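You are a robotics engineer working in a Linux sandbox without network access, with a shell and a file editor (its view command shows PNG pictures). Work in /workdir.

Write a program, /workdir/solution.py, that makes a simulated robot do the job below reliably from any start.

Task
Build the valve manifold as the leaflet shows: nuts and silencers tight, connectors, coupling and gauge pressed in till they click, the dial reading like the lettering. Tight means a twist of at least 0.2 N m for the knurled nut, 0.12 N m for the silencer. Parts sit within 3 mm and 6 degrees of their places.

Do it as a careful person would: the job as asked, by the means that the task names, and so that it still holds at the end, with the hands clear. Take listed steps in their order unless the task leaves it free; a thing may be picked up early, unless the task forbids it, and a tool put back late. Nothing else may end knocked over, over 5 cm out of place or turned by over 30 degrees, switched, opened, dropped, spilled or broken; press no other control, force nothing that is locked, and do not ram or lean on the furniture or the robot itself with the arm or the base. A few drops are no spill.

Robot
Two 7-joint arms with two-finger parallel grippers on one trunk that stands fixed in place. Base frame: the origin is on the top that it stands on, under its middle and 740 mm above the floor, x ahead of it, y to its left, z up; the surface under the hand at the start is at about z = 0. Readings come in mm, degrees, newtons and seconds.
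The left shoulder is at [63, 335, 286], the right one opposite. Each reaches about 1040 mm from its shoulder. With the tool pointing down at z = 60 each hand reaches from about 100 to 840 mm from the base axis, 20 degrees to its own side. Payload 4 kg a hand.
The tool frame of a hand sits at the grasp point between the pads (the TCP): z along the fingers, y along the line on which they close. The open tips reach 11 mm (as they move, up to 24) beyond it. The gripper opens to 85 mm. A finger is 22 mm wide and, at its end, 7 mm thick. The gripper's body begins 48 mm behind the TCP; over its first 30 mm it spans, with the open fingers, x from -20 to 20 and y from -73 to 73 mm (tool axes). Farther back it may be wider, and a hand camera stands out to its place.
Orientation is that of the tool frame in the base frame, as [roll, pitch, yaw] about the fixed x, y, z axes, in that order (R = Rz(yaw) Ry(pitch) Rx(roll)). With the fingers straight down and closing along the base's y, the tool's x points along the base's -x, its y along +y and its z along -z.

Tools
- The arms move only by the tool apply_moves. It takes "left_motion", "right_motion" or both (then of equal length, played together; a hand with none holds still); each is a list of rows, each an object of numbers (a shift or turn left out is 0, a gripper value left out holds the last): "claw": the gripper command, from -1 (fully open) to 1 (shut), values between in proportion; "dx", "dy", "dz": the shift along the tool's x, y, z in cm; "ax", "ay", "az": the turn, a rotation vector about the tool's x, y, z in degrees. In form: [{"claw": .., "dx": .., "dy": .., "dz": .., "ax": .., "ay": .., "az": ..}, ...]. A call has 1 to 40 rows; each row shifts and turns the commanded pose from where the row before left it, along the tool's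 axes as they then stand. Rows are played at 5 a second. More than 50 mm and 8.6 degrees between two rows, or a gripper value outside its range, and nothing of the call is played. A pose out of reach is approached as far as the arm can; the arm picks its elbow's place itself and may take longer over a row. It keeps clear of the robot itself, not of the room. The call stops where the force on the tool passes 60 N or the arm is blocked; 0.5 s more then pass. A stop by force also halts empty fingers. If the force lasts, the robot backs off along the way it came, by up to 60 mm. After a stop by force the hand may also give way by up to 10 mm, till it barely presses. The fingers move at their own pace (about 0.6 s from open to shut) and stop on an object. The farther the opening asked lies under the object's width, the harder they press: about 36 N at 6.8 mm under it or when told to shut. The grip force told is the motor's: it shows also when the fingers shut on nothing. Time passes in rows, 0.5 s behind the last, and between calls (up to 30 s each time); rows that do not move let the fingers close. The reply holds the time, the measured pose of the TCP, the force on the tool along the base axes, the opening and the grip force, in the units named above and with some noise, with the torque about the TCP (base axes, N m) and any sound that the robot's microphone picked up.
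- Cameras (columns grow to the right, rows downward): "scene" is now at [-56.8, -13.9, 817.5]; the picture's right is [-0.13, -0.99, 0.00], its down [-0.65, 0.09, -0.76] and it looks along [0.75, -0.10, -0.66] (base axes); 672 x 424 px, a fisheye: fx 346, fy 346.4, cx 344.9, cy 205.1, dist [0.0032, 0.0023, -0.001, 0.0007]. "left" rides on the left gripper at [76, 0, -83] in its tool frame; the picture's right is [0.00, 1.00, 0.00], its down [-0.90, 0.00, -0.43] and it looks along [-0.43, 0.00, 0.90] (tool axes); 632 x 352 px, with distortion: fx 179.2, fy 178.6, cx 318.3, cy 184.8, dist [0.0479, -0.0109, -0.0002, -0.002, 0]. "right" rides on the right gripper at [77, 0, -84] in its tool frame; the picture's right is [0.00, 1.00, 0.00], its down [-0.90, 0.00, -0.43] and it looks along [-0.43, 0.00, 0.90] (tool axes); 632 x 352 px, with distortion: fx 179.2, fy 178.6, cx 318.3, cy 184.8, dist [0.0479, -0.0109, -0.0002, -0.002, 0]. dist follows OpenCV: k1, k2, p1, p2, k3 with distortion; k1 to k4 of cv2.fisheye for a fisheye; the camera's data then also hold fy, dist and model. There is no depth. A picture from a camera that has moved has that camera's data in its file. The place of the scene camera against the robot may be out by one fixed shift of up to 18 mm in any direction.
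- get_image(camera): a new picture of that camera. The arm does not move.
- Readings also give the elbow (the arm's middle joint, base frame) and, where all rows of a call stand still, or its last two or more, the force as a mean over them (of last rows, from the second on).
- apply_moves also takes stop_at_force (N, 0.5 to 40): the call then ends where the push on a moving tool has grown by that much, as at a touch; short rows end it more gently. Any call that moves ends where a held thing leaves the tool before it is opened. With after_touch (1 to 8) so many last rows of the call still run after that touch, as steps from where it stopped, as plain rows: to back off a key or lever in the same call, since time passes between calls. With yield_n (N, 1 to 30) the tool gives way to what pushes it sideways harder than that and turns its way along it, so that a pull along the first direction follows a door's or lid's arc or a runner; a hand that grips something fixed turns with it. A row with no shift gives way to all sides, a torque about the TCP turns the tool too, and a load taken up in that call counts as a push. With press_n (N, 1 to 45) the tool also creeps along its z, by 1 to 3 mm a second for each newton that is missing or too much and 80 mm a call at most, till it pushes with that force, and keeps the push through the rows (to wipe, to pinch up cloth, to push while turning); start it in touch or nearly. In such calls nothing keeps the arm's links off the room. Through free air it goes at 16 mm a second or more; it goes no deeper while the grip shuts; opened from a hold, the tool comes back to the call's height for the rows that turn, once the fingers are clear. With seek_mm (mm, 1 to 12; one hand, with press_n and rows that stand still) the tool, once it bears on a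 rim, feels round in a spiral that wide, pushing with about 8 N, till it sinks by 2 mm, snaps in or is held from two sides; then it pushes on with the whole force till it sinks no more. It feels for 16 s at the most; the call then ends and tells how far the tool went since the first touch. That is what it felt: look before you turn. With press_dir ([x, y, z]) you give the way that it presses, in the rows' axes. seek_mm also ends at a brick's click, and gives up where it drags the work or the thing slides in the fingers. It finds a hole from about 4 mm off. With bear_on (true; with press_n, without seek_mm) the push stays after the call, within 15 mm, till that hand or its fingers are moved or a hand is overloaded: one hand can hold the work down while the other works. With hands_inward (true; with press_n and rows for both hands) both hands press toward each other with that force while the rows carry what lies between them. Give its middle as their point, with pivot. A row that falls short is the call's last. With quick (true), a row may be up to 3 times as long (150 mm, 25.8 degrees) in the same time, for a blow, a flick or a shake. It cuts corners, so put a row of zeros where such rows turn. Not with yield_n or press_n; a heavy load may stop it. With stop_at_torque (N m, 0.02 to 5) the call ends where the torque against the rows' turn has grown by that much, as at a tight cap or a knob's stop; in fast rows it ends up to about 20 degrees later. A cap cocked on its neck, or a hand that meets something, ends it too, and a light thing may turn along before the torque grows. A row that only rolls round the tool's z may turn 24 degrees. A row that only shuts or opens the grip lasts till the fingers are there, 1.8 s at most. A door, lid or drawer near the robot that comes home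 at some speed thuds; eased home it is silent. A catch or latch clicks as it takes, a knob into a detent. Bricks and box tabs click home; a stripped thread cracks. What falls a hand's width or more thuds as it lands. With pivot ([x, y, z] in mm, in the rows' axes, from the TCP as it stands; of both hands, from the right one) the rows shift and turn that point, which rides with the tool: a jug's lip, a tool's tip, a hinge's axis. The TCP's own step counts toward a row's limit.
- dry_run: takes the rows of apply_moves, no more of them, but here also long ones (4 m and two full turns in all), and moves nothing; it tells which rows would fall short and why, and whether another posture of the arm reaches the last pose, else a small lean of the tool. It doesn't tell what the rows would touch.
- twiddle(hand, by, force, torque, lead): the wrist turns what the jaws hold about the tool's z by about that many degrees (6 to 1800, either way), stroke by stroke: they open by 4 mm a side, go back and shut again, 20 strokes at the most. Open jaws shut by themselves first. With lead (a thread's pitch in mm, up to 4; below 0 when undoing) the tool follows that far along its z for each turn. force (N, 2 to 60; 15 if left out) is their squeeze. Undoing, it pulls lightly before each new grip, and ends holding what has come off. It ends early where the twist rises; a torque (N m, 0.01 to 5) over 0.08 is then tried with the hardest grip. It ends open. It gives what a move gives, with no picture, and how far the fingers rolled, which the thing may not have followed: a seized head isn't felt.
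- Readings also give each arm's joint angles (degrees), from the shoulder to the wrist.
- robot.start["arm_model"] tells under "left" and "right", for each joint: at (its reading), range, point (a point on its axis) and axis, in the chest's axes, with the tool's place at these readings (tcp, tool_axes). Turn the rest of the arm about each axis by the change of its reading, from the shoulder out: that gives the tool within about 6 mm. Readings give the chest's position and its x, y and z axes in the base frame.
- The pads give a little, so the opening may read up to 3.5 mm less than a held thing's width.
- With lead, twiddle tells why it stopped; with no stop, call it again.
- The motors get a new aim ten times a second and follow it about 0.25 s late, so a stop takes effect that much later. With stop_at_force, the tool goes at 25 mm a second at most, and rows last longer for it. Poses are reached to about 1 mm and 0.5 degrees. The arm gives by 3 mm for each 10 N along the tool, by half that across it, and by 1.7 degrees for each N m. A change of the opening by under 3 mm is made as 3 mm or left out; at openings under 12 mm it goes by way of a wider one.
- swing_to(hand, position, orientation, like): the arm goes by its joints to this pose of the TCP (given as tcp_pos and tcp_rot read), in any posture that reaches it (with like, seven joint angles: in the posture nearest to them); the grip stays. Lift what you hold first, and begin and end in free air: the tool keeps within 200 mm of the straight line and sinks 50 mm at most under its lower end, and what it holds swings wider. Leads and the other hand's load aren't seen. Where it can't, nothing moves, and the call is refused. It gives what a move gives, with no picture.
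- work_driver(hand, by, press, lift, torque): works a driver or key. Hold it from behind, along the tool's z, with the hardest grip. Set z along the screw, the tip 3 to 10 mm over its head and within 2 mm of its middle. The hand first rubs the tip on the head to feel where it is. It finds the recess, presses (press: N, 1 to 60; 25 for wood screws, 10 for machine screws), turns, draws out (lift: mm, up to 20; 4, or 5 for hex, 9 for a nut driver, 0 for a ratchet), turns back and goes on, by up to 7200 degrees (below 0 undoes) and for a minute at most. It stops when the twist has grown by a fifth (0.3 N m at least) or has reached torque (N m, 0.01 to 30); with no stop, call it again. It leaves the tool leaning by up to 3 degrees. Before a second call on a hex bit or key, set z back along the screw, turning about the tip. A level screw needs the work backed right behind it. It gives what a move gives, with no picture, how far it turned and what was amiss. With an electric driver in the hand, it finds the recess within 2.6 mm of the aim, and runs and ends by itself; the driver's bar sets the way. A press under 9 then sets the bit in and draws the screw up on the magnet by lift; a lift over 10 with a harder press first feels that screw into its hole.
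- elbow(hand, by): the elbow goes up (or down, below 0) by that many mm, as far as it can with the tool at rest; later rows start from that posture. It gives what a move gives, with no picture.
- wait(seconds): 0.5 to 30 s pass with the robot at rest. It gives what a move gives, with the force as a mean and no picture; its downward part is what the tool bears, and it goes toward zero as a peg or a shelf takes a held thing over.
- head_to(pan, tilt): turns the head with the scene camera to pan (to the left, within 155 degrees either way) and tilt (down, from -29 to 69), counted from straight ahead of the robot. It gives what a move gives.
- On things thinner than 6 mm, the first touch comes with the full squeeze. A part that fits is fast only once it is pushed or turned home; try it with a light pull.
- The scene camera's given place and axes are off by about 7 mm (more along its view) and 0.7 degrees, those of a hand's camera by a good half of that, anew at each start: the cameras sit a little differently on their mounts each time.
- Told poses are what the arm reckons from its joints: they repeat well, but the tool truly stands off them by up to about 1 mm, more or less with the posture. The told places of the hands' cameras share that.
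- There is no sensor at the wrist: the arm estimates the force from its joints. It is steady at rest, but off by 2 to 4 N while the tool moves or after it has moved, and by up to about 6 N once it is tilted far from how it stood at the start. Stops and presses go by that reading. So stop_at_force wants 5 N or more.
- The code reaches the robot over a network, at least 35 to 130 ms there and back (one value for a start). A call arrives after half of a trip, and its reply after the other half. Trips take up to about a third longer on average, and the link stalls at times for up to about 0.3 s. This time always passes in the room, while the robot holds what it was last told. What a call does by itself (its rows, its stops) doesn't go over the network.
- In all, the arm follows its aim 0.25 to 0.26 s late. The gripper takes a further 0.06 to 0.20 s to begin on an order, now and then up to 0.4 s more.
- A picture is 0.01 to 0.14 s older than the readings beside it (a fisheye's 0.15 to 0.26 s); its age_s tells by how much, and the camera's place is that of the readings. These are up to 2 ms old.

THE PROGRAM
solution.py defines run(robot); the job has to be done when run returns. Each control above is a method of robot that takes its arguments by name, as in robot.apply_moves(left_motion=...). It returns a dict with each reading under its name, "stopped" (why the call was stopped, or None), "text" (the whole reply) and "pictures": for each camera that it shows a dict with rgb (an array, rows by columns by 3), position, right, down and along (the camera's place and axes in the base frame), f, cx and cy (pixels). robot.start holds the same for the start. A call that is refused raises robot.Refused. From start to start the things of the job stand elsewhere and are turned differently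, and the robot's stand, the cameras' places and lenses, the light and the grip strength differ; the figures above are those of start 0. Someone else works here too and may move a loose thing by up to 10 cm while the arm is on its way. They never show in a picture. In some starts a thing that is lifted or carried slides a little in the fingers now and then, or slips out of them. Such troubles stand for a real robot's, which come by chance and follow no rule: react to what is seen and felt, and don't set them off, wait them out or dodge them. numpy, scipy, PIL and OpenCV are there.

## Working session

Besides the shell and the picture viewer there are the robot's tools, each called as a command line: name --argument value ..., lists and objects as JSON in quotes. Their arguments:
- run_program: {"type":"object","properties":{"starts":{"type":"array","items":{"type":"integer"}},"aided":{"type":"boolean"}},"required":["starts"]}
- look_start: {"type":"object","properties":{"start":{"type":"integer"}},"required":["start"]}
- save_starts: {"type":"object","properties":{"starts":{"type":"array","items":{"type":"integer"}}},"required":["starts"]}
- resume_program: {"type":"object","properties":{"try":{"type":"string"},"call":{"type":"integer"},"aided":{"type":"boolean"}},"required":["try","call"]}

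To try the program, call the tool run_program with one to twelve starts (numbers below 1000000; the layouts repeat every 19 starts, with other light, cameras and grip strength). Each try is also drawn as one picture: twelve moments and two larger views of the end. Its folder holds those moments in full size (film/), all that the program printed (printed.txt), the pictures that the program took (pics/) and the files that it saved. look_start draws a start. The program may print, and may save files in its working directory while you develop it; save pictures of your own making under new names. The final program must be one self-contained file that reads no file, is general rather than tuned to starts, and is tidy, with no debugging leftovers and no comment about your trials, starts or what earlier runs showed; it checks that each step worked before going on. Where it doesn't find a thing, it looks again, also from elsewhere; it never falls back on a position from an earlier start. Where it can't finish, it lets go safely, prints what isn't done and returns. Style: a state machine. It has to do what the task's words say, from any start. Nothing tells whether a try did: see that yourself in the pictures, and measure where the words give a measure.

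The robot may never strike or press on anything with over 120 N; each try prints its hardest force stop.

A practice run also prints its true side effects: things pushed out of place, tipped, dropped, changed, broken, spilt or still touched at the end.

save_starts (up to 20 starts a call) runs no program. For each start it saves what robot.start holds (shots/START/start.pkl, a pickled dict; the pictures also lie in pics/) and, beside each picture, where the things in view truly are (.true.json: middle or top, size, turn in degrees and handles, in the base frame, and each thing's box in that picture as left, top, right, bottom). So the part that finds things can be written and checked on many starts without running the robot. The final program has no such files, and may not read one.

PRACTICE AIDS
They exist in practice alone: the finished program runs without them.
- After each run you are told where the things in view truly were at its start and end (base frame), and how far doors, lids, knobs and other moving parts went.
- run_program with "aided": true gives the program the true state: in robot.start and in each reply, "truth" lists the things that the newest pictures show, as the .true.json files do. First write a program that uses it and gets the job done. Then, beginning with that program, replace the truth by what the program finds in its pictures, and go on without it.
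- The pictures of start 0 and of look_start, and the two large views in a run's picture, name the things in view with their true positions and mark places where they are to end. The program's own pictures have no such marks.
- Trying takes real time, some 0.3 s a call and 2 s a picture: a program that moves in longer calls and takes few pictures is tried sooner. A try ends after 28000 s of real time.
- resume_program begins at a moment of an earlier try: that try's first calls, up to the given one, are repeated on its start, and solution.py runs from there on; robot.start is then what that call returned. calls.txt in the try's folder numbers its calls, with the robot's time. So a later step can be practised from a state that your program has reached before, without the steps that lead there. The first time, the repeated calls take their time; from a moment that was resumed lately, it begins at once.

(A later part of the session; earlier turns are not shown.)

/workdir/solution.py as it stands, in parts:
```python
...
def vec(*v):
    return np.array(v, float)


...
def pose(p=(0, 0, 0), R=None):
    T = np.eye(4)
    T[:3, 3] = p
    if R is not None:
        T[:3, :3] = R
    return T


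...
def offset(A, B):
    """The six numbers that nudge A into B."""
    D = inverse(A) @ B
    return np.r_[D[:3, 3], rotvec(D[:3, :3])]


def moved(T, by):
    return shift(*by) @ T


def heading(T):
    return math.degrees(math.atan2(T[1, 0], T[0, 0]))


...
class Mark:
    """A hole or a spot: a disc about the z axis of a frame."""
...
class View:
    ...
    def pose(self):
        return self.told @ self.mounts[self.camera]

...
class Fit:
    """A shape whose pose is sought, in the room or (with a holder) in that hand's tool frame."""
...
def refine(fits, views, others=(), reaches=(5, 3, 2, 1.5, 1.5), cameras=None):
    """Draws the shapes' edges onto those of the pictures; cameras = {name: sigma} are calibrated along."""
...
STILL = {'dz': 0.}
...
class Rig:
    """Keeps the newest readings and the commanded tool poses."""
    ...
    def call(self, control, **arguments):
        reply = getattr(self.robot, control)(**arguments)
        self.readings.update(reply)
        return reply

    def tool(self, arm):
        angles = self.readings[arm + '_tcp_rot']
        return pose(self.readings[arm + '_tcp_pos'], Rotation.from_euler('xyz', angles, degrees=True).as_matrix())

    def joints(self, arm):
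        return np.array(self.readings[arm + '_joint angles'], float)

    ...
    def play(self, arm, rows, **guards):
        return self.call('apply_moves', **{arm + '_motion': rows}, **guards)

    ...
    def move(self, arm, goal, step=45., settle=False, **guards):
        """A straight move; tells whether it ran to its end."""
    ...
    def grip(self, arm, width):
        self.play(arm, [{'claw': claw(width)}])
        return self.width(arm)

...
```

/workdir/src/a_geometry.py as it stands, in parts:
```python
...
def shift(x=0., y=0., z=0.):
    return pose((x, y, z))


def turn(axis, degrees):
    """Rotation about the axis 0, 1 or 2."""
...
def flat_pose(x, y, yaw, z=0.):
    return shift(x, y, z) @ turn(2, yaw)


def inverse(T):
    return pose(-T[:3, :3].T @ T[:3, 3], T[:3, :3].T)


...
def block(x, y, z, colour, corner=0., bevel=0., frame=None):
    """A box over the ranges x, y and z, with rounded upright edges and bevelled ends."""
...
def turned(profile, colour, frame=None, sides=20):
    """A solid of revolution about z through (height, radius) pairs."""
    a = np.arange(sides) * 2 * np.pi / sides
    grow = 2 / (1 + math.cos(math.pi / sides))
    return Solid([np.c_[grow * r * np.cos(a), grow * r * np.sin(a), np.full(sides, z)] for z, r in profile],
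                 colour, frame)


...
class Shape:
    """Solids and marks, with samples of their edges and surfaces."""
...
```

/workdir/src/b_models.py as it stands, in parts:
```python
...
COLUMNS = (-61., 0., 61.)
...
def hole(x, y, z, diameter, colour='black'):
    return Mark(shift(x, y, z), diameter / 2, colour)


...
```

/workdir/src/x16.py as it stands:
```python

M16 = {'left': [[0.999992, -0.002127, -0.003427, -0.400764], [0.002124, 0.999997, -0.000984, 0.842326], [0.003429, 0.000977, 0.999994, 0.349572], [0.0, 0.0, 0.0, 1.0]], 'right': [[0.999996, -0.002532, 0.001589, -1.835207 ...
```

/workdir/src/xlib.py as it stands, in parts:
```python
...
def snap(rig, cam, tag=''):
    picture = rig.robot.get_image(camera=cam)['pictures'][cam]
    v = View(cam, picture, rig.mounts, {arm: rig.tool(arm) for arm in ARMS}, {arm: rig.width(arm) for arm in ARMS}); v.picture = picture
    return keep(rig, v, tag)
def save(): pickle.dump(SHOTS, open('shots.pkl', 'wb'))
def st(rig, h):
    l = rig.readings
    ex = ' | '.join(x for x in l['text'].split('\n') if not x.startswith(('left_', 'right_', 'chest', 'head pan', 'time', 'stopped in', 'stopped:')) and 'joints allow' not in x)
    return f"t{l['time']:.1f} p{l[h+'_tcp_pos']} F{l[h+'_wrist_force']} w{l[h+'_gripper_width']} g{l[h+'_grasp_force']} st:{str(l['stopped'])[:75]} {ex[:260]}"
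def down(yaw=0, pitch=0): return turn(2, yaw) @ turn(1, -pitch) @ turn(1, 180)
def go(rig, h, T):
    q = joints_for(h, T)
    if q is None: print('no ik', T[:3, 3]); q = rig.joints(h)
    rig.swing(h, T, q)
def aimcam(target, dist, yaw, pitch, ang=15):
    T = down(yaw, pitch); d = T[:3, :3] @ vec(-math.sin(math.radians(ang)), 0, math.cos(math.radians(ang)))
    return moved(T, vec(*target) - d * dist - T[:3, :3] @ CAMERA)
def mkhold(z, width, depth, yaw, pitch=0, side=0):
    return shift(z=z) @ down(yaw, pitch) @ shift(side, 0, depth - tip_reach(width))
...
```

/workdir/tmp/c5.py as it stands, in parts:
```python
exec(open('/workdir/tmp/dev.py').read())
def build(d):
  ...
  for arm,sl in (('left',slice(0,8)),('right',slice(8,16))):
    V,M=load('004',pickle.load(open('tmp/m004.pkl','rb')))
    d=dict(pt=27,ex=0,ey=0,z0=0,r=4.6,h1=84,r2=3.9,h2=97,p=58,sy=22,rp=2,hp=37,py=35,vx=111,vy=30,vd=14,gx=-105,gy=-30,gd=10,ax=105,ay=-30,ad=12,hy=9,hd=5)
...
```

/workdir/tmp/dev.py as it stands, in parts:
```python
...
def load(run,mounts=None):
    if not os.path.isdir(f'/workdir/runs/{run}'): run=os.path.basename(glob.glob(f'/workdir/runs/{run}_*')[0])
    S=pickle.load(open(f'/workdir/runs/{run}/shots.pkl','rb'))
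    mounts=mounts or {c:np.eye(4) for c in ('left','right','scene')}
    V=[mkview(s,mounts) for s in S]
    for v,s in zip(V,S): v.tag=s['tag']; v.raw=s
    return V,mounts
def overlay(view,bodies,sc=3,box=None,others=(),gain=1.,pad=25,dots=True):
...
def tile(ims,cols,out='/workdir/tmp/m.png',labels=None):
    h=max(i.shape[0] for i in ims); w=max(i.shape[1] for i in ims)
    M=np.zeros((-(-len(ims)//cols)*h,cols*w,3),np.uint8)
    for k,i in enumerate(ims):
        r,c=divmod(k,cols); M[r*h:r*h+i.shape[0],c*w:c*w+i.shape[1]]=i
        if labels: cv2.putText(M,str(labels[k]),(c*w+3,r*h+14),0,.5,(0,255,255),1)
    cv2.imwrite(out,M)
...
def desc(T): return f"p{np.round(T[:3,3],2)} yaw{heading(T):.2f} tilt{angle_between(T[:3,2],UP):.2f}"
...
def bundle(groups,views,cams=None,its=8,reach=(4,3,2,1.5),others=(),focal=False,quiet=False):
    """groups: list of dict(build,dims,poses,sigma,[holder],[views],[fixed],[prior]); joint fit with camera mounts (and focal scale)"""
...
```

View /workdir/tmp/m.png

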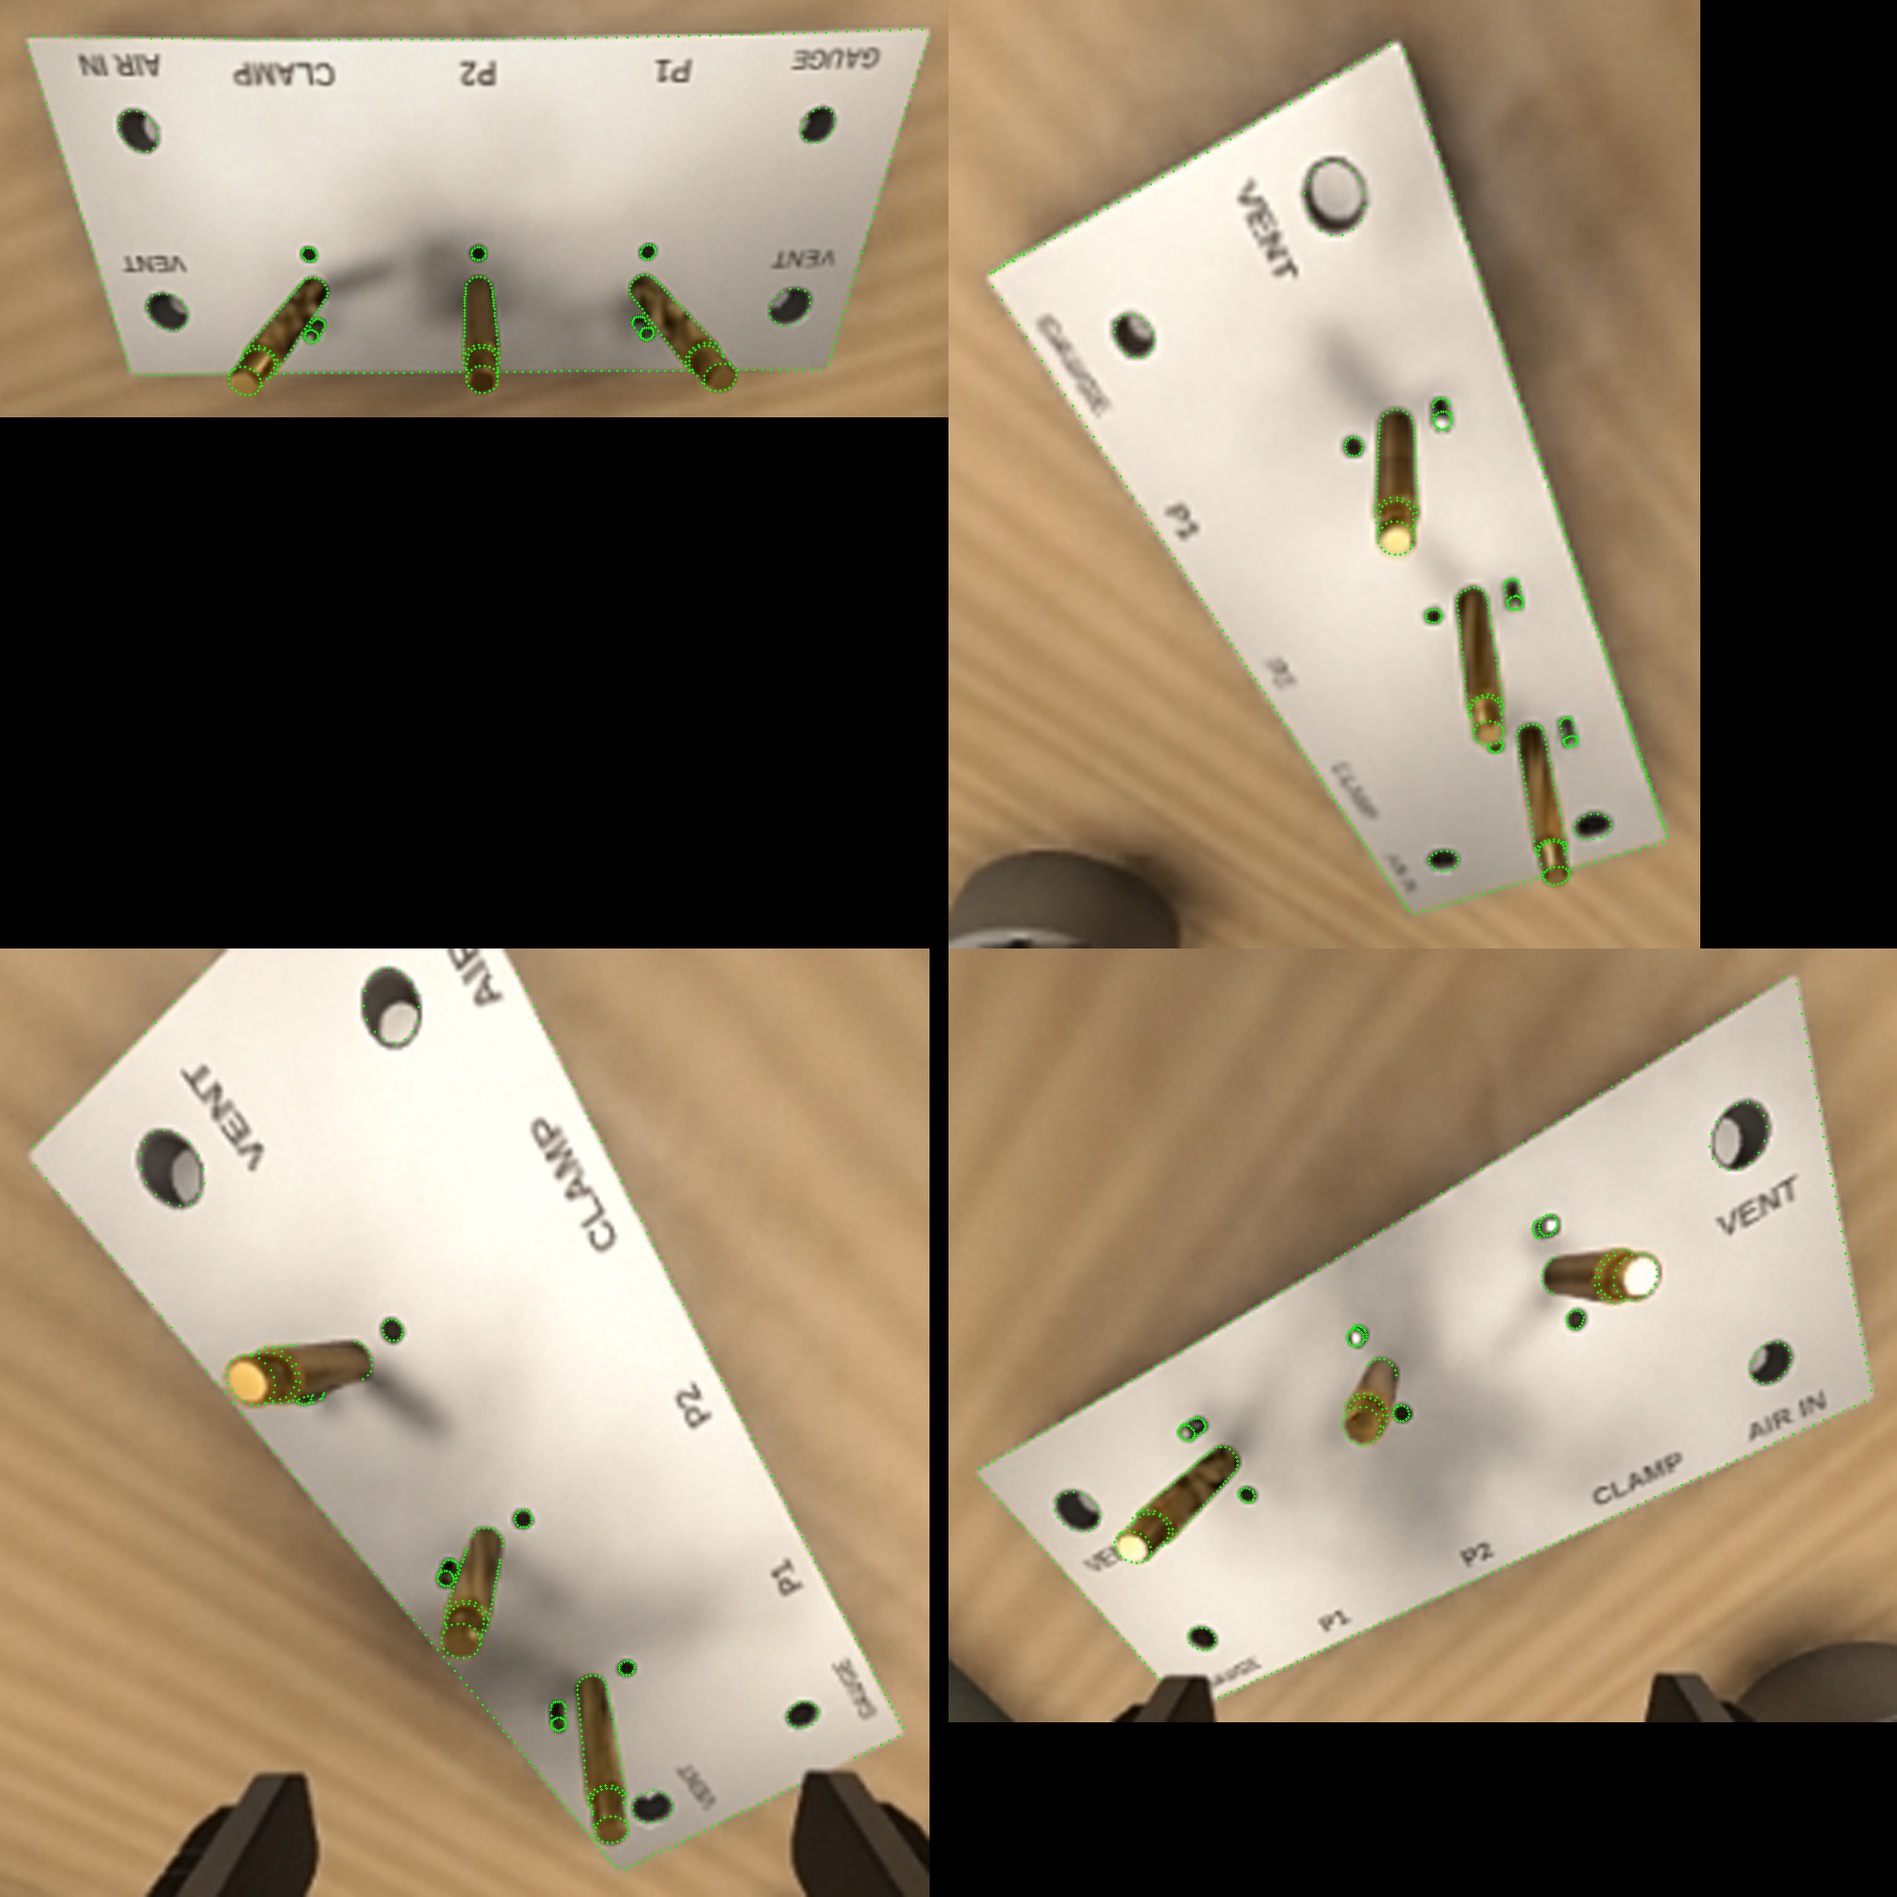

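```bash
cd /workdir; cat > tmp/c6.py <<'E'
exec(open('/workdir/tmp/dev.py').read())
def plate(d):
    PT=28
    return Shape([block((-130,130),(-55,55),(0,PT),'alu',corner=1)]
   + [turned([(PT,d['r']),(d['h1'],d['r'])],'brass',shift(x*58,22)) for x in (-1,0,1)]
   + [turned([(d['h1'],d['r2']),(d['h2'],d['r2'])],'brass',shift(x*58,22)) for x in (-1,0,1)]
   + [turned([(PT,d['rp']),(d['hp'],d['rp'])],'steel',shift(x*58,35)) for x in (-1,0,1)],
   [hole(x*d['vx'],30,PT,d['vd']) for x in (-1,1)]+[hole(-105,-30,PT,d['gd']),hole(105,-30,PT,d['ad'])]+[hole(x*58,9,PT,d['hd']) for x in (-1,0,1)],spacing=3)
V,M=load('004',pickle.load(open('tmp/m004.pkl','rb')))
for arm,sl in (('left',slice(0,8)),('right',slice(8,16))):
    d=dict(r=4.6,h1=85,r2=3.9,h2=97,rp=2.2,hp=39,vx=110.5,vd=14,gd=10,ad=12,hd=5)
    G=bundle([dict(build=plate,dims=d,poses=[flat_pose(235.3,35.7,-106.6)],sigma=(5,5,.01,.02,.02,3))],V[sl],{arm:[4,4,4,.5,.5,.5]})
pickle.dump(M,open('tmp/m004.pkl','wb'))
open('src/x16.py','w').write('\nM16 = '+repr({k:np.round(v,6).tolist() for k,v in M.items()})+'\n')
A=flat_pose(306,339,-108)@shift(0,24); B=flat_pose(297,-324,-86)@shift(.5,41.8)
VA=V[16:23]; VB=V[23:30]; FR=turn(0,90); spot=hole
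def seal(d): return Shape([block((-d['w'],d['w']),(d['y0'],d['y1']),(0,4),'red',corner=3)],[spot(0,0,4,d['d']),spot(0,d['ya'],4,d['da']),spot(0,d['yb'],4,d['db'])],spacing=1.5)
def body(d): return Shape([block((-d['w'],d['w']),(d['y0'],d['y1']),(0,d['h']),'blue',corner=1),turned([(d['h'],2),(d['hp'],2)],'steel',shift(0,d['yp'])),turned([(0,d['r']),(d['l'],d['r'])],'brass',shift(0,d['y0'],d['zc'])@FR)],[spot(0,0,d['h'],d['d'])],spacing=1.5)
def coil(d): return Shape([block((-d['w'],d['w']),(d['y0'],d['y1']),(0,d['h']),'black',corner=3),block((-d['w2'],d['w2']),(d['y2'],d['y0']),(0,d['h2']),'black',corner=1)],[spot(0,0,d['h'],d['d'])]+[spot(s*d['px'],d['py'],d['h2'],d['pd']) for s in (-1,1)],spacing=1.5)
def tray(d): return Shape([block((-d['w'],d['w']),(-d['l'],d['l']),(0,d['h']),'tray',corner=1)],spacing=4)
sg=(3,3,1,1,1,2)
GA=bundle([dict(name='seal',build=seal,dims=dict(w=16,y0=-21,y1=21,d=11,ya=13,da=6,yb=-13,db=6),poses=[A@shift(x,-98.5,29) for x in COLUMNS],sigma=sg),
 dict(name='body',build=body,dims=dict(w=16,y0=-21,y1=21,h=22,hp=29,yp=13,r=4.6,l=10,zc=12,d=12),poses=[A@shift(x,-18.5,22) for x in COLUMNS],sigma=sg),
 dict(name='coil',build=coil,dims=dict(w=15,y0=-19,y1=20,h=32,w2=14,y2=-50,h2=12,d=11,px=6,py=-35.5,pd=4.5),poses=[A@shift(x,89.5,22) for x in COLUMNS],sigma=sg),
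 dict(name='tray',build=tray,dims=dict(w=88,l=129,h=22),poses=[A],sigma=(3,3,.1,.1,.1,2))],VA,its=10)
for G in GA[:3]:
    for p in G['poses']: print(G['name'],desc(inverse(GA[3]['poses'][0])@p))
def nut(d): return Shape([turned([(0,d['r']),(d['h'],d['r'])],'steel')],[spot(0,0,d['h'],d['d'])],spacing=1.5)
def conn(d): return Shape([block((-d['w'],d['w']),(-d['l'],d['l']),(0,d['h']),'grey',corner=1.5,bevel=.8),turned([(0,d['r0']),(d['l0'],d['r0'])],'black',shift(0,-d['l'],d['zc'])@FR),turned([(d['l0'],d['r']),(d['l1'],d['r'])],'black',shift(0,-d['l'],d['zc'])@FR),turned([(d['h'],3),(d['h']+1,3)],'amber',shift(0,d['ly']))],spacing=1.5)
def sil(d): return Shape([turned([(0,d['r']),(d['h'],d['r'])],'brass'),turned([(d['h'],d['r1']),(d['h2'],d['r2'])],'bronze')],spacing=1.5)
def cpl(d): return Shape([turned([(0,d['r']),(d['h'],d['r'])],'black'),turned([(d['h'],d['r1']),(d['h2'],d['r1'])],'blue')],[spot(0,0,d['h2'],d['d'])],spacing=1.5)
def gau(d): return Shape([turned([(d['h0'],d['r']),(d['h'],d['r'])],'black')],[spot(0,0,d['h'],d['d'])],spacing=1.5)
def trayb(d): return Shape([block((-d['w'],d['w']),(-d['l'],d['l']),(0,d['h']),'tray',corner=1)],[spot(d['x'],d['y'],d['h'],d['d'])],spacing=4)
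sg=(3,3,.3,1,1,2)
GB=bundle([dict(name='nut',build=nut,dims=dict(r=12.5,h=12.5,d=9),poses=[B@shift(x,-104,22) for x in COLUMNS],sigma=sg),
 dict(name='conn',build=conn,dims=dict(w=12,l=12,h=26,r0=5.5,l0=4,r=7.3,l1=14,zc=13.5,ly=0),poses=[B@shift(x,-32,22) for x in COLUMNS],sigma=sg),
 dict(name='sil',build=sil,dims=dict(r=11.3,h=10.7,r1=9.8,r2=5.5,h2=35),poses=[B@shift(0,33,22)],sigma=sg),
 dict(name='cpl',build=cpl,dims=dict(r=9.2,h=19.4,r1=8.3,h2=23.7,d=7.8),poses=[B@shift(60,33,22)],sigma=sg),
 dict(name='gau',build=gau,dims=dict(r=20,h0=0,h=20,d=35),poses=[B@shift(0,99,22)],sigma=sg),
 dict(name='tray',build=trayb,dims=dict(w=88,l=129,h=22,x=-61,y=33,d=13),poses=[B],sigma=(3,3,.1,.1,.1,2))],VB,its=10)
for G in GB[:5]:
    for p in G['poses']: print(G['name'],desc(inverse(GB[5]['poses'][0])@p))
PA=[(G['shape'],p) for G in GA for p in G['poses']];PB=[(G['shape'],p) for G in GB for p in G['poses']]
tile([overlay(V[i],P,900,'auto',gain=1.5,pad=8) for i,P in ((17,PA),(22,PA),(26,PB),(29,PB))],2)
E
python tmp/c6.py
```

```text
 r=4.67(0.05) h1=85.99(0.36) r2=3.94(0.07) h2=96.42(0.32) rp=2.26(0.13) hp=40.40(0.84) vx=110.51(0.14) vd=13.80(0.19) gd=9.59(0.32) ad=11.18(0.28) hd=4.75(0.23)
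     p[235.    35.69  -0.  ] yaw-106.56 tilt0.01
left [-0.4   1.39 -1.44 -0.04 -0.19  0.07] [0.15 0.13 0.08 0.04 0.06 0.14 0.  ] f 1.0
med r 0.219
 r=4.70(0.06) h1=85.80(0.35) r2=3.94(0.07) h2=95.84(0.28) rp=2.27(0.12) hp=39.30(0.77) vx=110.72(0.14) vd=14.09(0.19) gd=9.85(0.31) ad=11.57(0.24) hd=4.91(0.23)
     p[236.43  35.95  -0.  ] yaw-106.53 tilt0.00
right [-1.79 -1.09 -0.61  0.01  0.07  0.16] [0.15 0.14 0.08 0.04 0.06 0.14 0.  ] f 1.0
med r 0.208
seal w=15.87(0.03) y0=-21.12(0.11) y1=20.82(0.11) d=11.24(0.11) ya=13.00(0.13) da=6.10(0.13) yb=-12.95(0.13) db=6.03(0.14)
     p[252.58 420.83  28.62] yaw-107.62 tilt0.39
     p[234.03 362.56  28.49] yaw-107.35 tilt0.23
     p[215.48 304.17  28.37] yaw-107.29 tilt0.48
body w=15.91(0.03) y0=-20.90(0.08) y1=20.81(0.07) h=21.54(0.12) hp=27.65(0.25) yp=13.24(0.10) r=5.11(0.12) l=10.23(0.14) zc=11.42(0.25) d=12.53(0.08)
     p[329.04 396.8   21.83] yaw-107.42 tilt0.24
     p[310.58 338.5   21.91] yaw-107.33 tilt0.06
     p[292.07 280.17  21.86] yaw-107.60 tilt0.11
coil w=14.96(0.04) y0=-17.63(0.11) y1=20.30(0.11) h=31.35(0.12) w2=14.96(0.04) y2=-49.52(0.12) h2=12.18(0.13) d=10.58(0.13) px=5.95(0.08) py=-36.01(0.13) pd=5.14(0.11)
     p[431.68 363.46  22.68] yaw-108.37 tilt0.90
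     p[413.55 306.21  21.88] yaw-107.36 tilt0.33
     p[395.04 247.64  21.83] yaw-107.47 tilt0.34
tray w=89.51(0.20) l=129.52(0.23) h=21.38(0.21)
     p[328.   332.17  -0.05] yaw-107.49 tilt0.11
med r 0.289
seal p[-61.93 -98.55  28.7 ] yaw-0.13 tilt0.51
seal p[ -0.78 -98.73  28.66] yaw0.14 tilt0.34
seal p[ 60.48 -98.87  28.63] yaw0.20 tilt0.57
body p[-61.99 -18.41  21.82] yaw0.08 tilt0.34
body p[ -0.84 -18.49  21.99] yaw0.16 tilt0.10
body p[ 60.35 -18.61  22.03] yaw-0.11 tilt0.21
coil p[-61.04  89.5   22.54] yaw-0.88 tilt0.89
coil p[-1.   89.42 21.83] yaw0.13 tilt0.29
coil p[60.44 89.37 21.86] yaw0.02 tilt0.45
nut r=13.00(0.04) h=12.85(0.14) d=9.70(0.14)
     p[ 228.55 -267.55   21.56] yaw-86.14 tilt0.35
     p[ 232.9  -328.52   21.65] yaw-86.04 tilt0.59
     p[ 237.19 -389.48   21.86] yaw-85.85 tilt0.81
conn w=11.64(0.05) l=11.90(0.05) h=26.22(0.16) r0=5.50(2.00) l0=1.31(0.31) r=7.41(0.07) l1=13.44(0.12) zc=14.67(0.20) ly=-0.09(0.11)
     p[ 301.42 -262.38   21.74] yaw-86.01 tilt0.29
     p[ 305.64 -323.41   21.86] yaw-85.81 tilt0.23
     p[ 309.68 -384.35   21.83] yaw-85.84 tilt0.33
sil r=10.19(0.09) h=11.22(0.32) r1=9.94(0.08) r2=5.57(0.13) h2=35.64(0.39)
     p[ 370.89 -319.84   21.98] yaw-86.29 tilt1.65
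cpl r=8.92(0.07) h=20.10(0.31) r1=8.39(0.06) h2=24.06(0.26) d=8.16(0.17)
     p[ 373.89 -379.82   22.06] yaw-85.64 tilt0.63
gau r=19.88(0.10) h0=-0.49(0.88) h=20.52(0.32) d=34.68(0.18)
     p[ 437.13 -314.75   22.01] yaw-85.68 tilt1.30
tray w=88.39(0.04) l=128.61(0.24) h=21.63(0.18) x=-62.63(0.24) y=32.64(0.32) d=13.00(0.31)
     p[ 337.44 -323.05   -0.03] yaw-86.04 tilt0.05
med r 0.378
nut p[ -62.89 -104.8    21.51] yaw-0.10 tilt0.38
nut p[  -1.77 -104.68   21.65] yaw0.01 tilt0.59
nut p[  59.33 -104.6    21.9 ] yaw0.20 tilt0.82
conn p[-63.03 -31.75  21.71] yaw0.03 tilt0.33
conn p[ -1.86 -31.75  21.88] yaw0.23 tilt0.28
conn p[ 59.22 -31.92  21.9 ] yaw0.20 tilt0.29
sil p[-0.92 33.58 22.02] yaw-0.24 tilt1.70
cpl p[59.13 32.44 22.15] yaw0.40 tilt0.59
gau p[ -1.42 100.02  22.07] yaw0.36 tilt1.31
```

View /workdir/tmp/m.png

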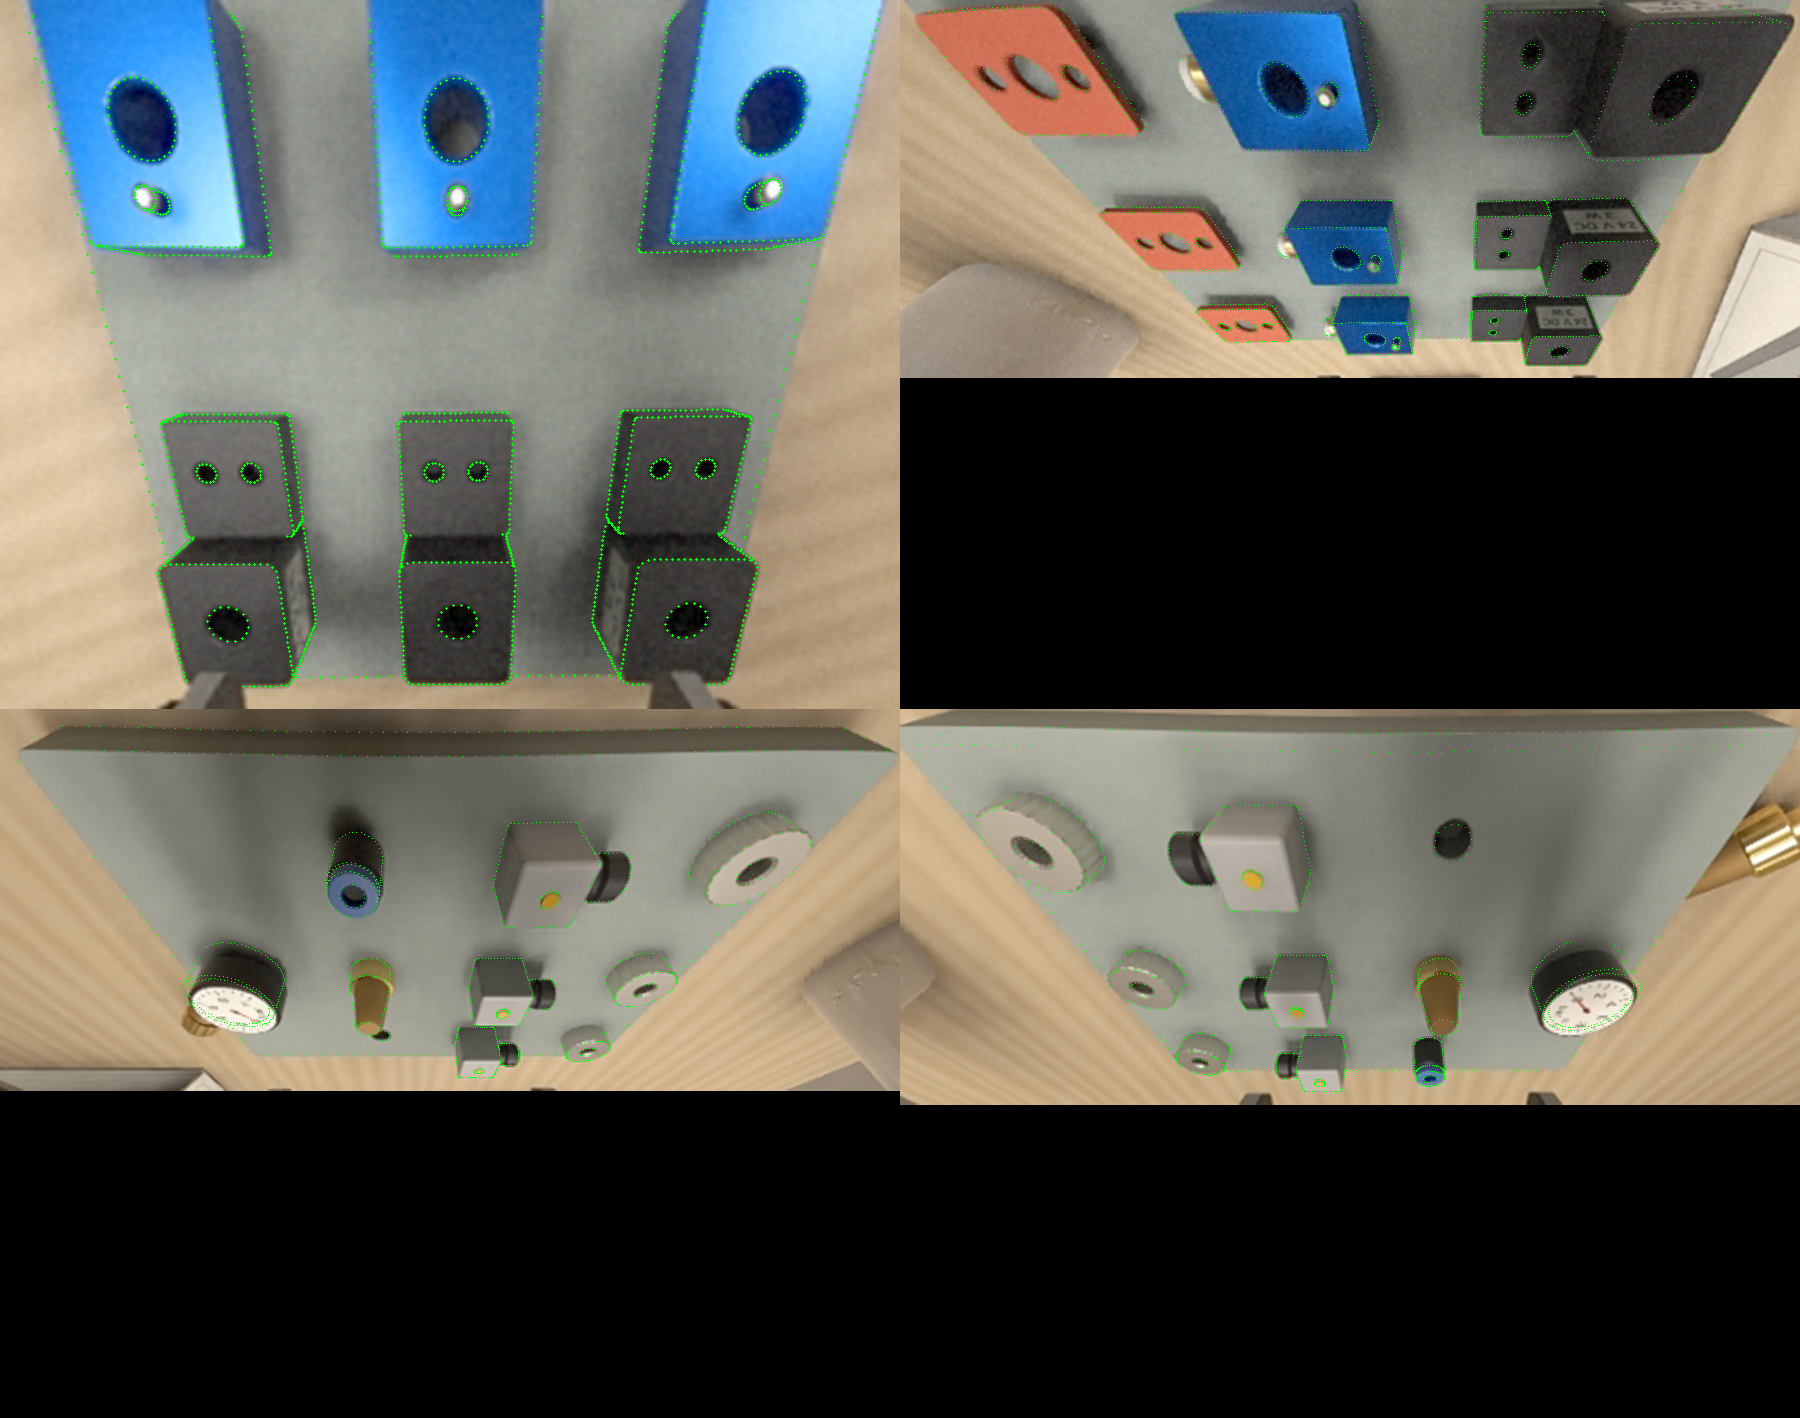

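```bash
cd /workdir; python - <<'E'
import json,glob,collections
S=collections.defaultdict(collections.Counter)
for f in sorted(glob.glob('shots/*/pics/*.true.json')):
    d=json.load(open(f))
    for t in d['things'] if 'things' in d else d:
        S[t['name']][(tuple(t.get('size',())),t.get('tilt'),tuple(t.get('foot_top_z',())))]+=1
for k,v in S.items():
    print(k)
    for kk,c in v.most_common(12): print('    ',kk,c)
E
```

```text
valve manifold
     ((260.0, 110.0, 97.0), 0, (0.0, 97.0)) 57
seal plate
     ((32.0, 42.0, 4.0), 0, (29.0, 33.0)) 168
valve body
     ((32.0, 52.0, 29.0), 0, (22.0, 51.0)) 171
solenoid coil
     ((30.0, 70.0, 32.0), 0, (22.0, 54.0)) 171
knurled nut
     ((25.0, 25.0, 13.0), 0, (22.0, 35.0)) 168
coil connector
     ((24.0, 38.0, 36.0), 0, (13.0, 49.0)) 102
     ((24.0, 38.0, 36.0), 90, (0.0, 24.0)) 66
     ((24.0, 38.0, 36.0), 90, (0.0, 38.0)) 3
silencer
     ((23.0, 23.0, 44.0), 102, (-8.0, 30.0)) 3
     ((23.0, 23.0, 44.0), 0, (14.0, 58.0)) 3
```

```bash
cd /workdir; cat > src/b_models.py <<'E'


# ---------------------------------------------------------------------------
# The things of the job. Every frame has z up and its front toward -y.
# ---------------------------------------------------------------------------

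PLATE_TOP, TRAY_TOP, STUD_TOP = 28., 22., 96.5
STUDS = (-58., 0., 58.)
COLUMNS = (-61., 0., 61.)
FORWARD = turn(0, 90)
FLIPPED = turn(0, 180)


def hole(x, y, z, diameter, colour='black'):
    return Mark(shift(x, y, z), diameter / 2, colour)


def rod(low, high, radius, colour, frame=None, sides=20):
    return turned([(low, radius), (high, radius)], colour, frame, sides)


PLATE = Shape([block((-130, 130), (-55, 55), (0, PLATE_TOP), 'metal', corner=1)]
              + [rod(PLATE_TOP, 86, 4.7, 'brass', shift(x, 22), 12) for x in STUDS]
              + [rod(86, STUD_TOP, 3.9, 'brass', shift(x, 22), 12) for x in STUDS]
              + [rod(PLATE_TOP, 39.5, 2.2, 'metal', shift(x, 35), 8) for x in STUDS],
              [hole(x, 30, PLATE_TOP, 14) for x in (-110.7, 110.7)] + [hole(x, 9, PLATE_TOP, 4.8) for x in STUDS]
              + [hole(-105, -30, PLATE_TOP, 9.8), hole(105, -30, PLATE_TOP, 11.7)], spacing=3.5)
TRAY = Shape([block((-90, 90), (-130, 130), (0, TRAY_TOP), 'tray', corner=1)], spacing=6)

SEAL = Shape([block((-16, 16), (-21, 21), (0, 4), 'red', corner=3)],
             [Mark(side @ shift(0, y, 2), d / 2, 'none') for side in (shift(z=2), shift(z=2) @ FLIPPED)
              for y, d in ((0, 11.2), (-13, 6), (13, 6))], spacing=2)
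BODY = Shape([block((-16, 16), (-21, 21), (0, 22), 'blue', corner=1),
              rod(22, 28.5, 2, 'metal', shift(0, 13), 8), rod(21, 31, 5, 'brass', shift(z=11.3) @ FORWARD, 12)],
             [hole(0, 0, 22, 12.4), Mark(FLIPPED, 6, 'black')], spacing=2)
COIL = Shape([block((-15, 15), (-18, 20), (0, 31.6), 'black', corner=3),
              block((-15, 15), (-50, -18), (0, 12), 'black', corner=1)],
             [hole(0, 0, 31.6, 10.6), hole(-6, -36, 12, 5), hole(6, -36, 12, 5)], spacing=2)
NUT = Shape([rod(0, 13, 12.8, 'metal')], [hole(0, 0, 13, 9.7), Mark(FLIPPED, 4.8, 'black')], spacing=2)
CONNECTOR = Shape([block((-12, 12), (-12, 12), (0, 26), 'grey', corner=1.5, bevel=.8),
                   rod(12, 16, 5.5, 'black', shift(z=14) @ FORWARD, 12),
                   rod(16, 25.6, 7.4, 'black', shift(z=14) @ FORWARD, 12),
                   rod(26, 27, 3, 'brass', sides=12)]
                  + [rod(-9, 0, 1.5, 'metal', shift(x), 8) for x in (-6, 6)], spacing=2)
SILENCER = Shape([rod(0, 10.7, 11.3, 'brass'), turned([(10.7, 9.8), (35.6, 5.5)], 'bronze'), rod(-8, 0, 5, 'brass')],
                 spacing=2)
COUPLING = Shape([rod(0, 20, 9, 'black'), rod(20, 24, 8.4, 'blue'), rod(-12, 0, 4, 'metal')],
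                 [hole(0, 0, 24, 8)], spacing=2)
GAUGE = Shape([rod(0, 20.5, 20, 'black', sides=28), rod(-9, 0, 4, 'brass')], [hole(0, 0, 20.5, 34.7, 'white')], spacing=2)
E
cat > src/e8.py <<'E'

def run(robot):
    try: main(robot)
    finally: save()
def main(robot):
    rig = Rig(robot); rig.mounts.update({k: np.array(v) for k, v in M16.items()})
    A = flat_pose(306, 339, -108) @ shift(0, 24); B = flat_pose(297, -324, -86) @ shift(.5, 41.8)
    S = {'plate': flat_pose(235, 35.7, -106.55)}; built = [(SEAL, shift(0, 22, 28)), (BODY, shift(0, 22, 32)), (COIL, shift(0, 22, 54))]
    PARK = {'left': moved(down(70), (130, 540, 360)), 'right': moved(down(110), (200, -560, 360))}
    def fetch(h, name, shape, T, G, width):
        o = 'left' if h == 'right' else 'right'; s = 1 if h == 'right' else -1
        go(rig, h, moved(T @ G, (0, 0, 150))); rig.grip(h, width + 22)
        rig.move(h, T @ G @ shift(z=-45), settle=True)
        v = snap(rig, h, name + ' pre'); f = Fit(shape, T, (3, 3, .5, 1, 1, 3)); refine([f], [v])
        print(name, 'fit', offset(T, f.pose), round(f.match, 2)); T = flat_pose(*f.pose[:2, 3], heading(f.pose) if name in ('seal', 'body', 'coil', 'conn') else heading(T), T[2, 3])
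        rig.move(h, T @ G, step=15, settle=True); G = inverse(T) @ rig.tool(h); rig.grip(h, 0); print(' grip', st(rig, h))
        rig.move(h, moved(rig.aims[h], (0, 0, 30)), step=10); rig.move(h, moved(rig.aims[h], (0, 0, 120)), settle=True)
        v = snap(rig, h, name + ' held'); f = Fit(shape, inverse(G), (2, 2, 2, 3, 3, 3), h); refine([f], [v]); print(' in hand', offset(inverse(G), f.pose), round(f.match, 2), f.spread)
        c = vec(300, -s * 40, 270)
        try:
            go(rig, o, aimcam(c + (0, 0, -30), 150, -s * 90, 85, 0))
            for yaw, pitch in ((170 * s, 0), (120 * s, 0), (s * 90, 30)):
                go(rig, h, moved(down(yaw, pitch), c)); rig.play(h, [STILL]); snap(rig, o, name + ' shown')
        except robot.Refused as e: print('refused', e)
        go(rig, o, PARK[o])
        return G
    def above(h, name, shape, seat, G, lift):
        go(rig, h, moved(S['plate'] @ seat @ G, (0, 0, lift + 80)))
        rig.move(h, moved(S['plate'] @ seat @ G, (0, 0, lift + 8)), settle=True)
        v = snap(rig, h, name + ' over'); f = Fit(PLATE, S['plate'], (2, 2, .3, .1, .1, 1)); g = Fit(shape, inverse(G), (2, 2, 2, 3, 3, 3), h)
        refine([f, g], [v], [(s, S['plate'] @ T) for s, T in built]); print(' plate', desc(f.pose), round(f.match, 2), 'in hand', offset(inverse(G), g.pose), round(g.match, 2)); S['plate'] = f.pose
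        goal = f.pose @ seat @ G
        rig.move(h, moved(goal, (0, 0, lift + 3)), settle=True)
        return goal
    def leave(h, name, shape, seat, width):
        rig.grip(h, width + 12); rig.move(h, moved(rig.aims[h], (0, 0, 70)), step=20, settle=True)
        v = snap(rig, h, name + ' left'); f = Fit(PLATE, S['plate'], (2, 2, .3, .1, .1, 1)); g = Fit(shape, S['plate'] @ seat, (2, 2, 3, 3, 3, 3))
        refine([f, g], [v], [(s, S['plate'] @ T) for s, T in built]); print(' after', desc(f.pose), offset(f.pose @ seat, g.pose), round(g.match, 2))
        built.append((shape, seat)); rig.move(h, moved(rig.aims[h], (0, 0, 80)))
    def lower(h, goal, dz, force=8, step=5):
        rig.move(h, moved(goal, (0, 0, dz)), step=step, stop_at_force=force); print(' lower', rig.tool(h)[:3, 3] - goal[:3, 3], st(rig, h))
    def press(h, goal, n, rows=5):
        rig.play(h, [STILL] * rows, press_n=n); rig.aims[h] = rig.tool(h); print(' press', n, rig.tool(h)[:3, 3] - goal[:3, 3], st(rig, h))
    h = 'left'; print(st(rig, h))
    G = mkhold(6, 25, 4, -90, 0); seat = shift(0, 22, 86)
    goal = above(h, 'nut', NUT, seat, G, 13); lower(h, goal, -2, 6, 3); snap(rig, h, 'nut on')
    for k in range(3):
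        r = rig.call('twiddle', hand=h, by=1800, force=15, lead=1.25, torque=.3); print(' twiddle', rig.tool(h)[:3, 3] - goal[:3, 3], st(rig, h), rig.joints(h)); rig.aims[h] = rig.tool(h)
        if r['stopped']: break
    leave(h, 'nut', NUT, seat, 25); go(rig, h, PARK[h]); h = 'right'
    for name, shape, T, G, w, seat, lift in (('conn', CONNECTOR, B @ shift(-61, -32, 22), mkhold(13, 24, 7, -90), 24, shift(0, -14, 66), 9), ('gauge', GAUGE, B @ shift(0, 99, 22), mkhold(10, 40, 7, -90), 40, shift(-105, -30, 28), 14), ('coupling', COUPLING, B @ shift(60, 33, 22), mkhold(10, 18, 6, -90), 18, shift(105, -30, 28), 14)):
        G = fetch(h, name, shape, T, G, w)
        goal = above(h, name, shape, seat, G, lift); lower(h, goal, -2, 6, 3)
        for n in (8, 14, 20, 28): press(h, goal, n)
        leave(h, name, shape, seat, w)
    c = S['plate'][:3, 3] + (0, 0, 50)
    for yaw, pitch in ((170, 30), (90, 35), (120, 35)):
        go(rig, h, aimcam(c, 230, yaw, pitch)); rig.play(h, [STILL]); snap(rig, h, 'end')
E
cat src/[a-e]_*.py src/xlib.py src/x16.py src/e8.py > solution.py; tail -5 runs/010_start16/calls.txt
```

```text
84 157.1 s apply_moves
85 158.3 s apply_moves
86 159.5 s apply_moves
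87 160.9 s apply_moves
88 161.0 s get_image
```

resume_program --try "010_start16" --call 89

```text
refused: call: 1 to 88 in that try
```

resume_program --try "010_start16" --call 88

```text
start 16: the program ran to its end; ended at 516 s after 98 calls; force stops 0; side effects: none; picture: runs/011_start16/film.png
truly, at the start (base frame, mm): valve manifold middle [235.0, 35.0, 49.0], turned -107.0 degrees; seal plate middle [253.0, 420.0, 31.0], turned -108.0 degrees; valve body middle [325.0, 397.0, 37.0], turned -108.0 degrees; solenoid coil middle [418.0, 368.0, 38.0], turned -108.0 degrees; seal plate middle [235.0, 362.0, 31.0], turned -108.0 degrees; valve body middle [306.0, 339.0, 37.0], turned -108.0 degrees; solenoid coil middle [400.0, 310.0, 38.0], turned -108.0 degrees; seal plate middle [216.0, 304.0, 31.0], turned -108.0 degrees; valve body middle [288.0, 281.0, 37.0], turned -108.0 degrees; solenoid coil middle [381.0, 252.0, 38.0], turned -108.0 degrees; knurled nut middle [227.0, -267.0, 29.0], turned -176.0 degrees; coil connector middle [293.0, -263.0, 31.0], turned -86.0 degrees; knurled nut middle [231.0, -328.0, 29.0], turned -176.0 degrees; coil connector middle [297.0, -324.0, 31.0], turned -86.0 degrees; knurled nut middle [235.0, -389.0, 29.0], turned -176.0 degrees; coil connector middle [301.0, -384.0, 31.0], turned -86.0 degrees
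truly, at the end (base frame, mm): valve manifold middle [236.0, 35.0, 49.0], turned -107.0 degrees; seal plate middle [253.0, 420.0, 31.0], turned -108.0 degrees; valve body middle [325.0, 397.0, 37.0], turned -108.0 degrees; solenoid coil middle [418.0, 368.0, 38.0], turned -108.0 degrees; seal plate middle [235.0, 362.0, 31.0], turned -108.0 degrees; valve body middle [306.0, 339.0, 37.0], turned -108.0 degrees; solenoid coil middle [400.0, 310.0, 38.0], turned -108.0 degrees; seal plate middle [256.0, 29.0, 30.0], turned -107.0 degrees; valve body middle [252.0, 31.0, 46.0], turned -107.0 degrees; solenoid coil middle [243.0, 33.0, 70.0], turned -107.0 degrees; knurled nut middle [257.0, 29.0, 92.0], turned 147.0 degrees; coil connector middle [216.0, 42.0, 76.0], turned -107.0 degrees; knurled nut middle [231.0, -328.0, 29.0], turned -176.0 degrees; coil connector middle [297.0, -324.0, 31.0], turned -86.0 degrees; knurled nut middle [235.0, -389.0, 29.0], turned -176.0 degrees; coil connector middle [301.0, -384.0, 31.0], turned -86.0 degrees
-2.7, -2.6, 9.9] w24.0 g37.7 st:None 
 press 20 [0.32 0.07 0.6 ] t402.6 p[223.8, 40.3, 96.8] F[-4.0, -4.5, 15.0] w24.0 g38.0 st:None heard: snap
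 press 28 [0.32 0.17 0.6 ] t404.2 p[223.8, 40.4, 96.8] F[-5.4, -7.6, 28.2] w24.0 g37.7 st:None 
 after p[237.14  36.29   0.14] yaw-106.46 tilt0.10 [-0.38 -0.1   0.07  0.48 -0.33 -0.46] 0.89
gauge fit [-0.09 -0.95 -0.05  0.05  0.03  0.05] 0.45
 grip t419.6 p[436.6, -314.6, 48.0] F[-1.3, -0.3, 0.9] w40.0 g37.4 st:None 
 in hand [ 0.01 -0.24 -0.24  3.29  0.28 -0.13] 0.44 [0.34 0.78 0.65 1.36 1.1  2.73]
no ik [300.    20.12 321.55]
refused it found no way there; nothing moved
no ik [130. 540. 360.]
 plate p[237.03  36.06   0.03] yaw-106.51 tilt0.13 0.96 in hand [-0.17 -0.08 -0.17 -0.26  1.24 -0.34] 0.45
 lower [ 0.08 -0.16 13.93] t446.1 p[238.3, 145.0, 67.9] F[-2.0, -0.9, 0.8] w40.0 g38.0 st:stopped in row 4 (right hand): the force on the tool changed by as much as  
 press 8 [ 0.18 -0.06 13.93] t447.7 p[238.4, 145.1, 67.9] F[-2.6, -2.8, 7.2] w40.0 g37.7 st:None 
 press 14 [ 0.28  0.04 13.93] t449.3 p[238.5, 145.2, 67.9] F[-3.1, -4.6, 12.7] w40.0 g37.6 st:None 
 press 20 [ 0.38  0.14 13.93] t450.9 p[238.6, 145.3, 67.9] F[-3.8, -7.2, 20.3] w40.0 g38.1 st:None 
 press 28 [ 0.48  0.34 13.83] t452.5 p[238.7, 145.5, 67.8] F[-4.4, -9.1, 27.5] w40.0 g37.6 st:None 
 after p[237.22  36.15  -0.02] yaw-106.43 tilt0.13 [ 0.06 -0.08 -0.35  0.18 -0.39 -0.12] 0.25
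coupling fit [ 0.56 -2.    0.1   0.19  0.18  0.01] 0.94
 grip t467.5 p[373.6, -379.5, 50.0] F[-1.1, 0.1, 0.1] w19.1 g37.8 st:None 
 in hand [-0.37 -0.16  0.21  0.97 -0.49  0.12] 0.84 [0.31 0.71 0.87 1.14 0.94 2.96]
no ik [300.    20.12 321.55]
refused it found no way there; nothing moved
no ik [130. 540. 360.]
 plate p[236.77  36.28   0.17] yaw-106.42 tilt0.13 0.95 in hand [-0.39 -0.15  0.72  0.86 -0.73  0.12] 0.85
 lower [ 0.09 -0.51  9.66] t494.3 p[178.4, -56.2, 65.7] F[-1.5, -0.3, 2.1] w18.7 g37.7 st:stopped in row 5 (right hand): the force on the tool changed by as much as  
 press 8 [ 0.19 -0.41  8.76] t495.9 p[178.5, -56.1, 64.8] F[-1.6, -1.6, 5.8] w18.7 g38.1 st:None 
 press 14 [ 0.19 -0.31  4.56] t497.4 p[178.5, -56.0, 60.6] F[-2.7, -2.9, 14.2] w18.7 g38.0 st:None 
 press 20 [ 0.09 -0.41  3.66] t499.0 p[178.4, -56.1, 59.7] F[-2.8, -2.4, 19.2] w18.7 g38.2 st:None 
 press 28 [ 0.19 -0.61 -0.24] t500.6 p[178.5, -56.3, 55.8] F[-2.8, -6.6, 26.9] w18.7 g37.1 st:None heard: snap
 after p[236.67  36.5    0.29] yaw-106.45 tilt0.15 [-0.03  0.03  0.57 -0.04 -0.14  0.05] 0.95
```

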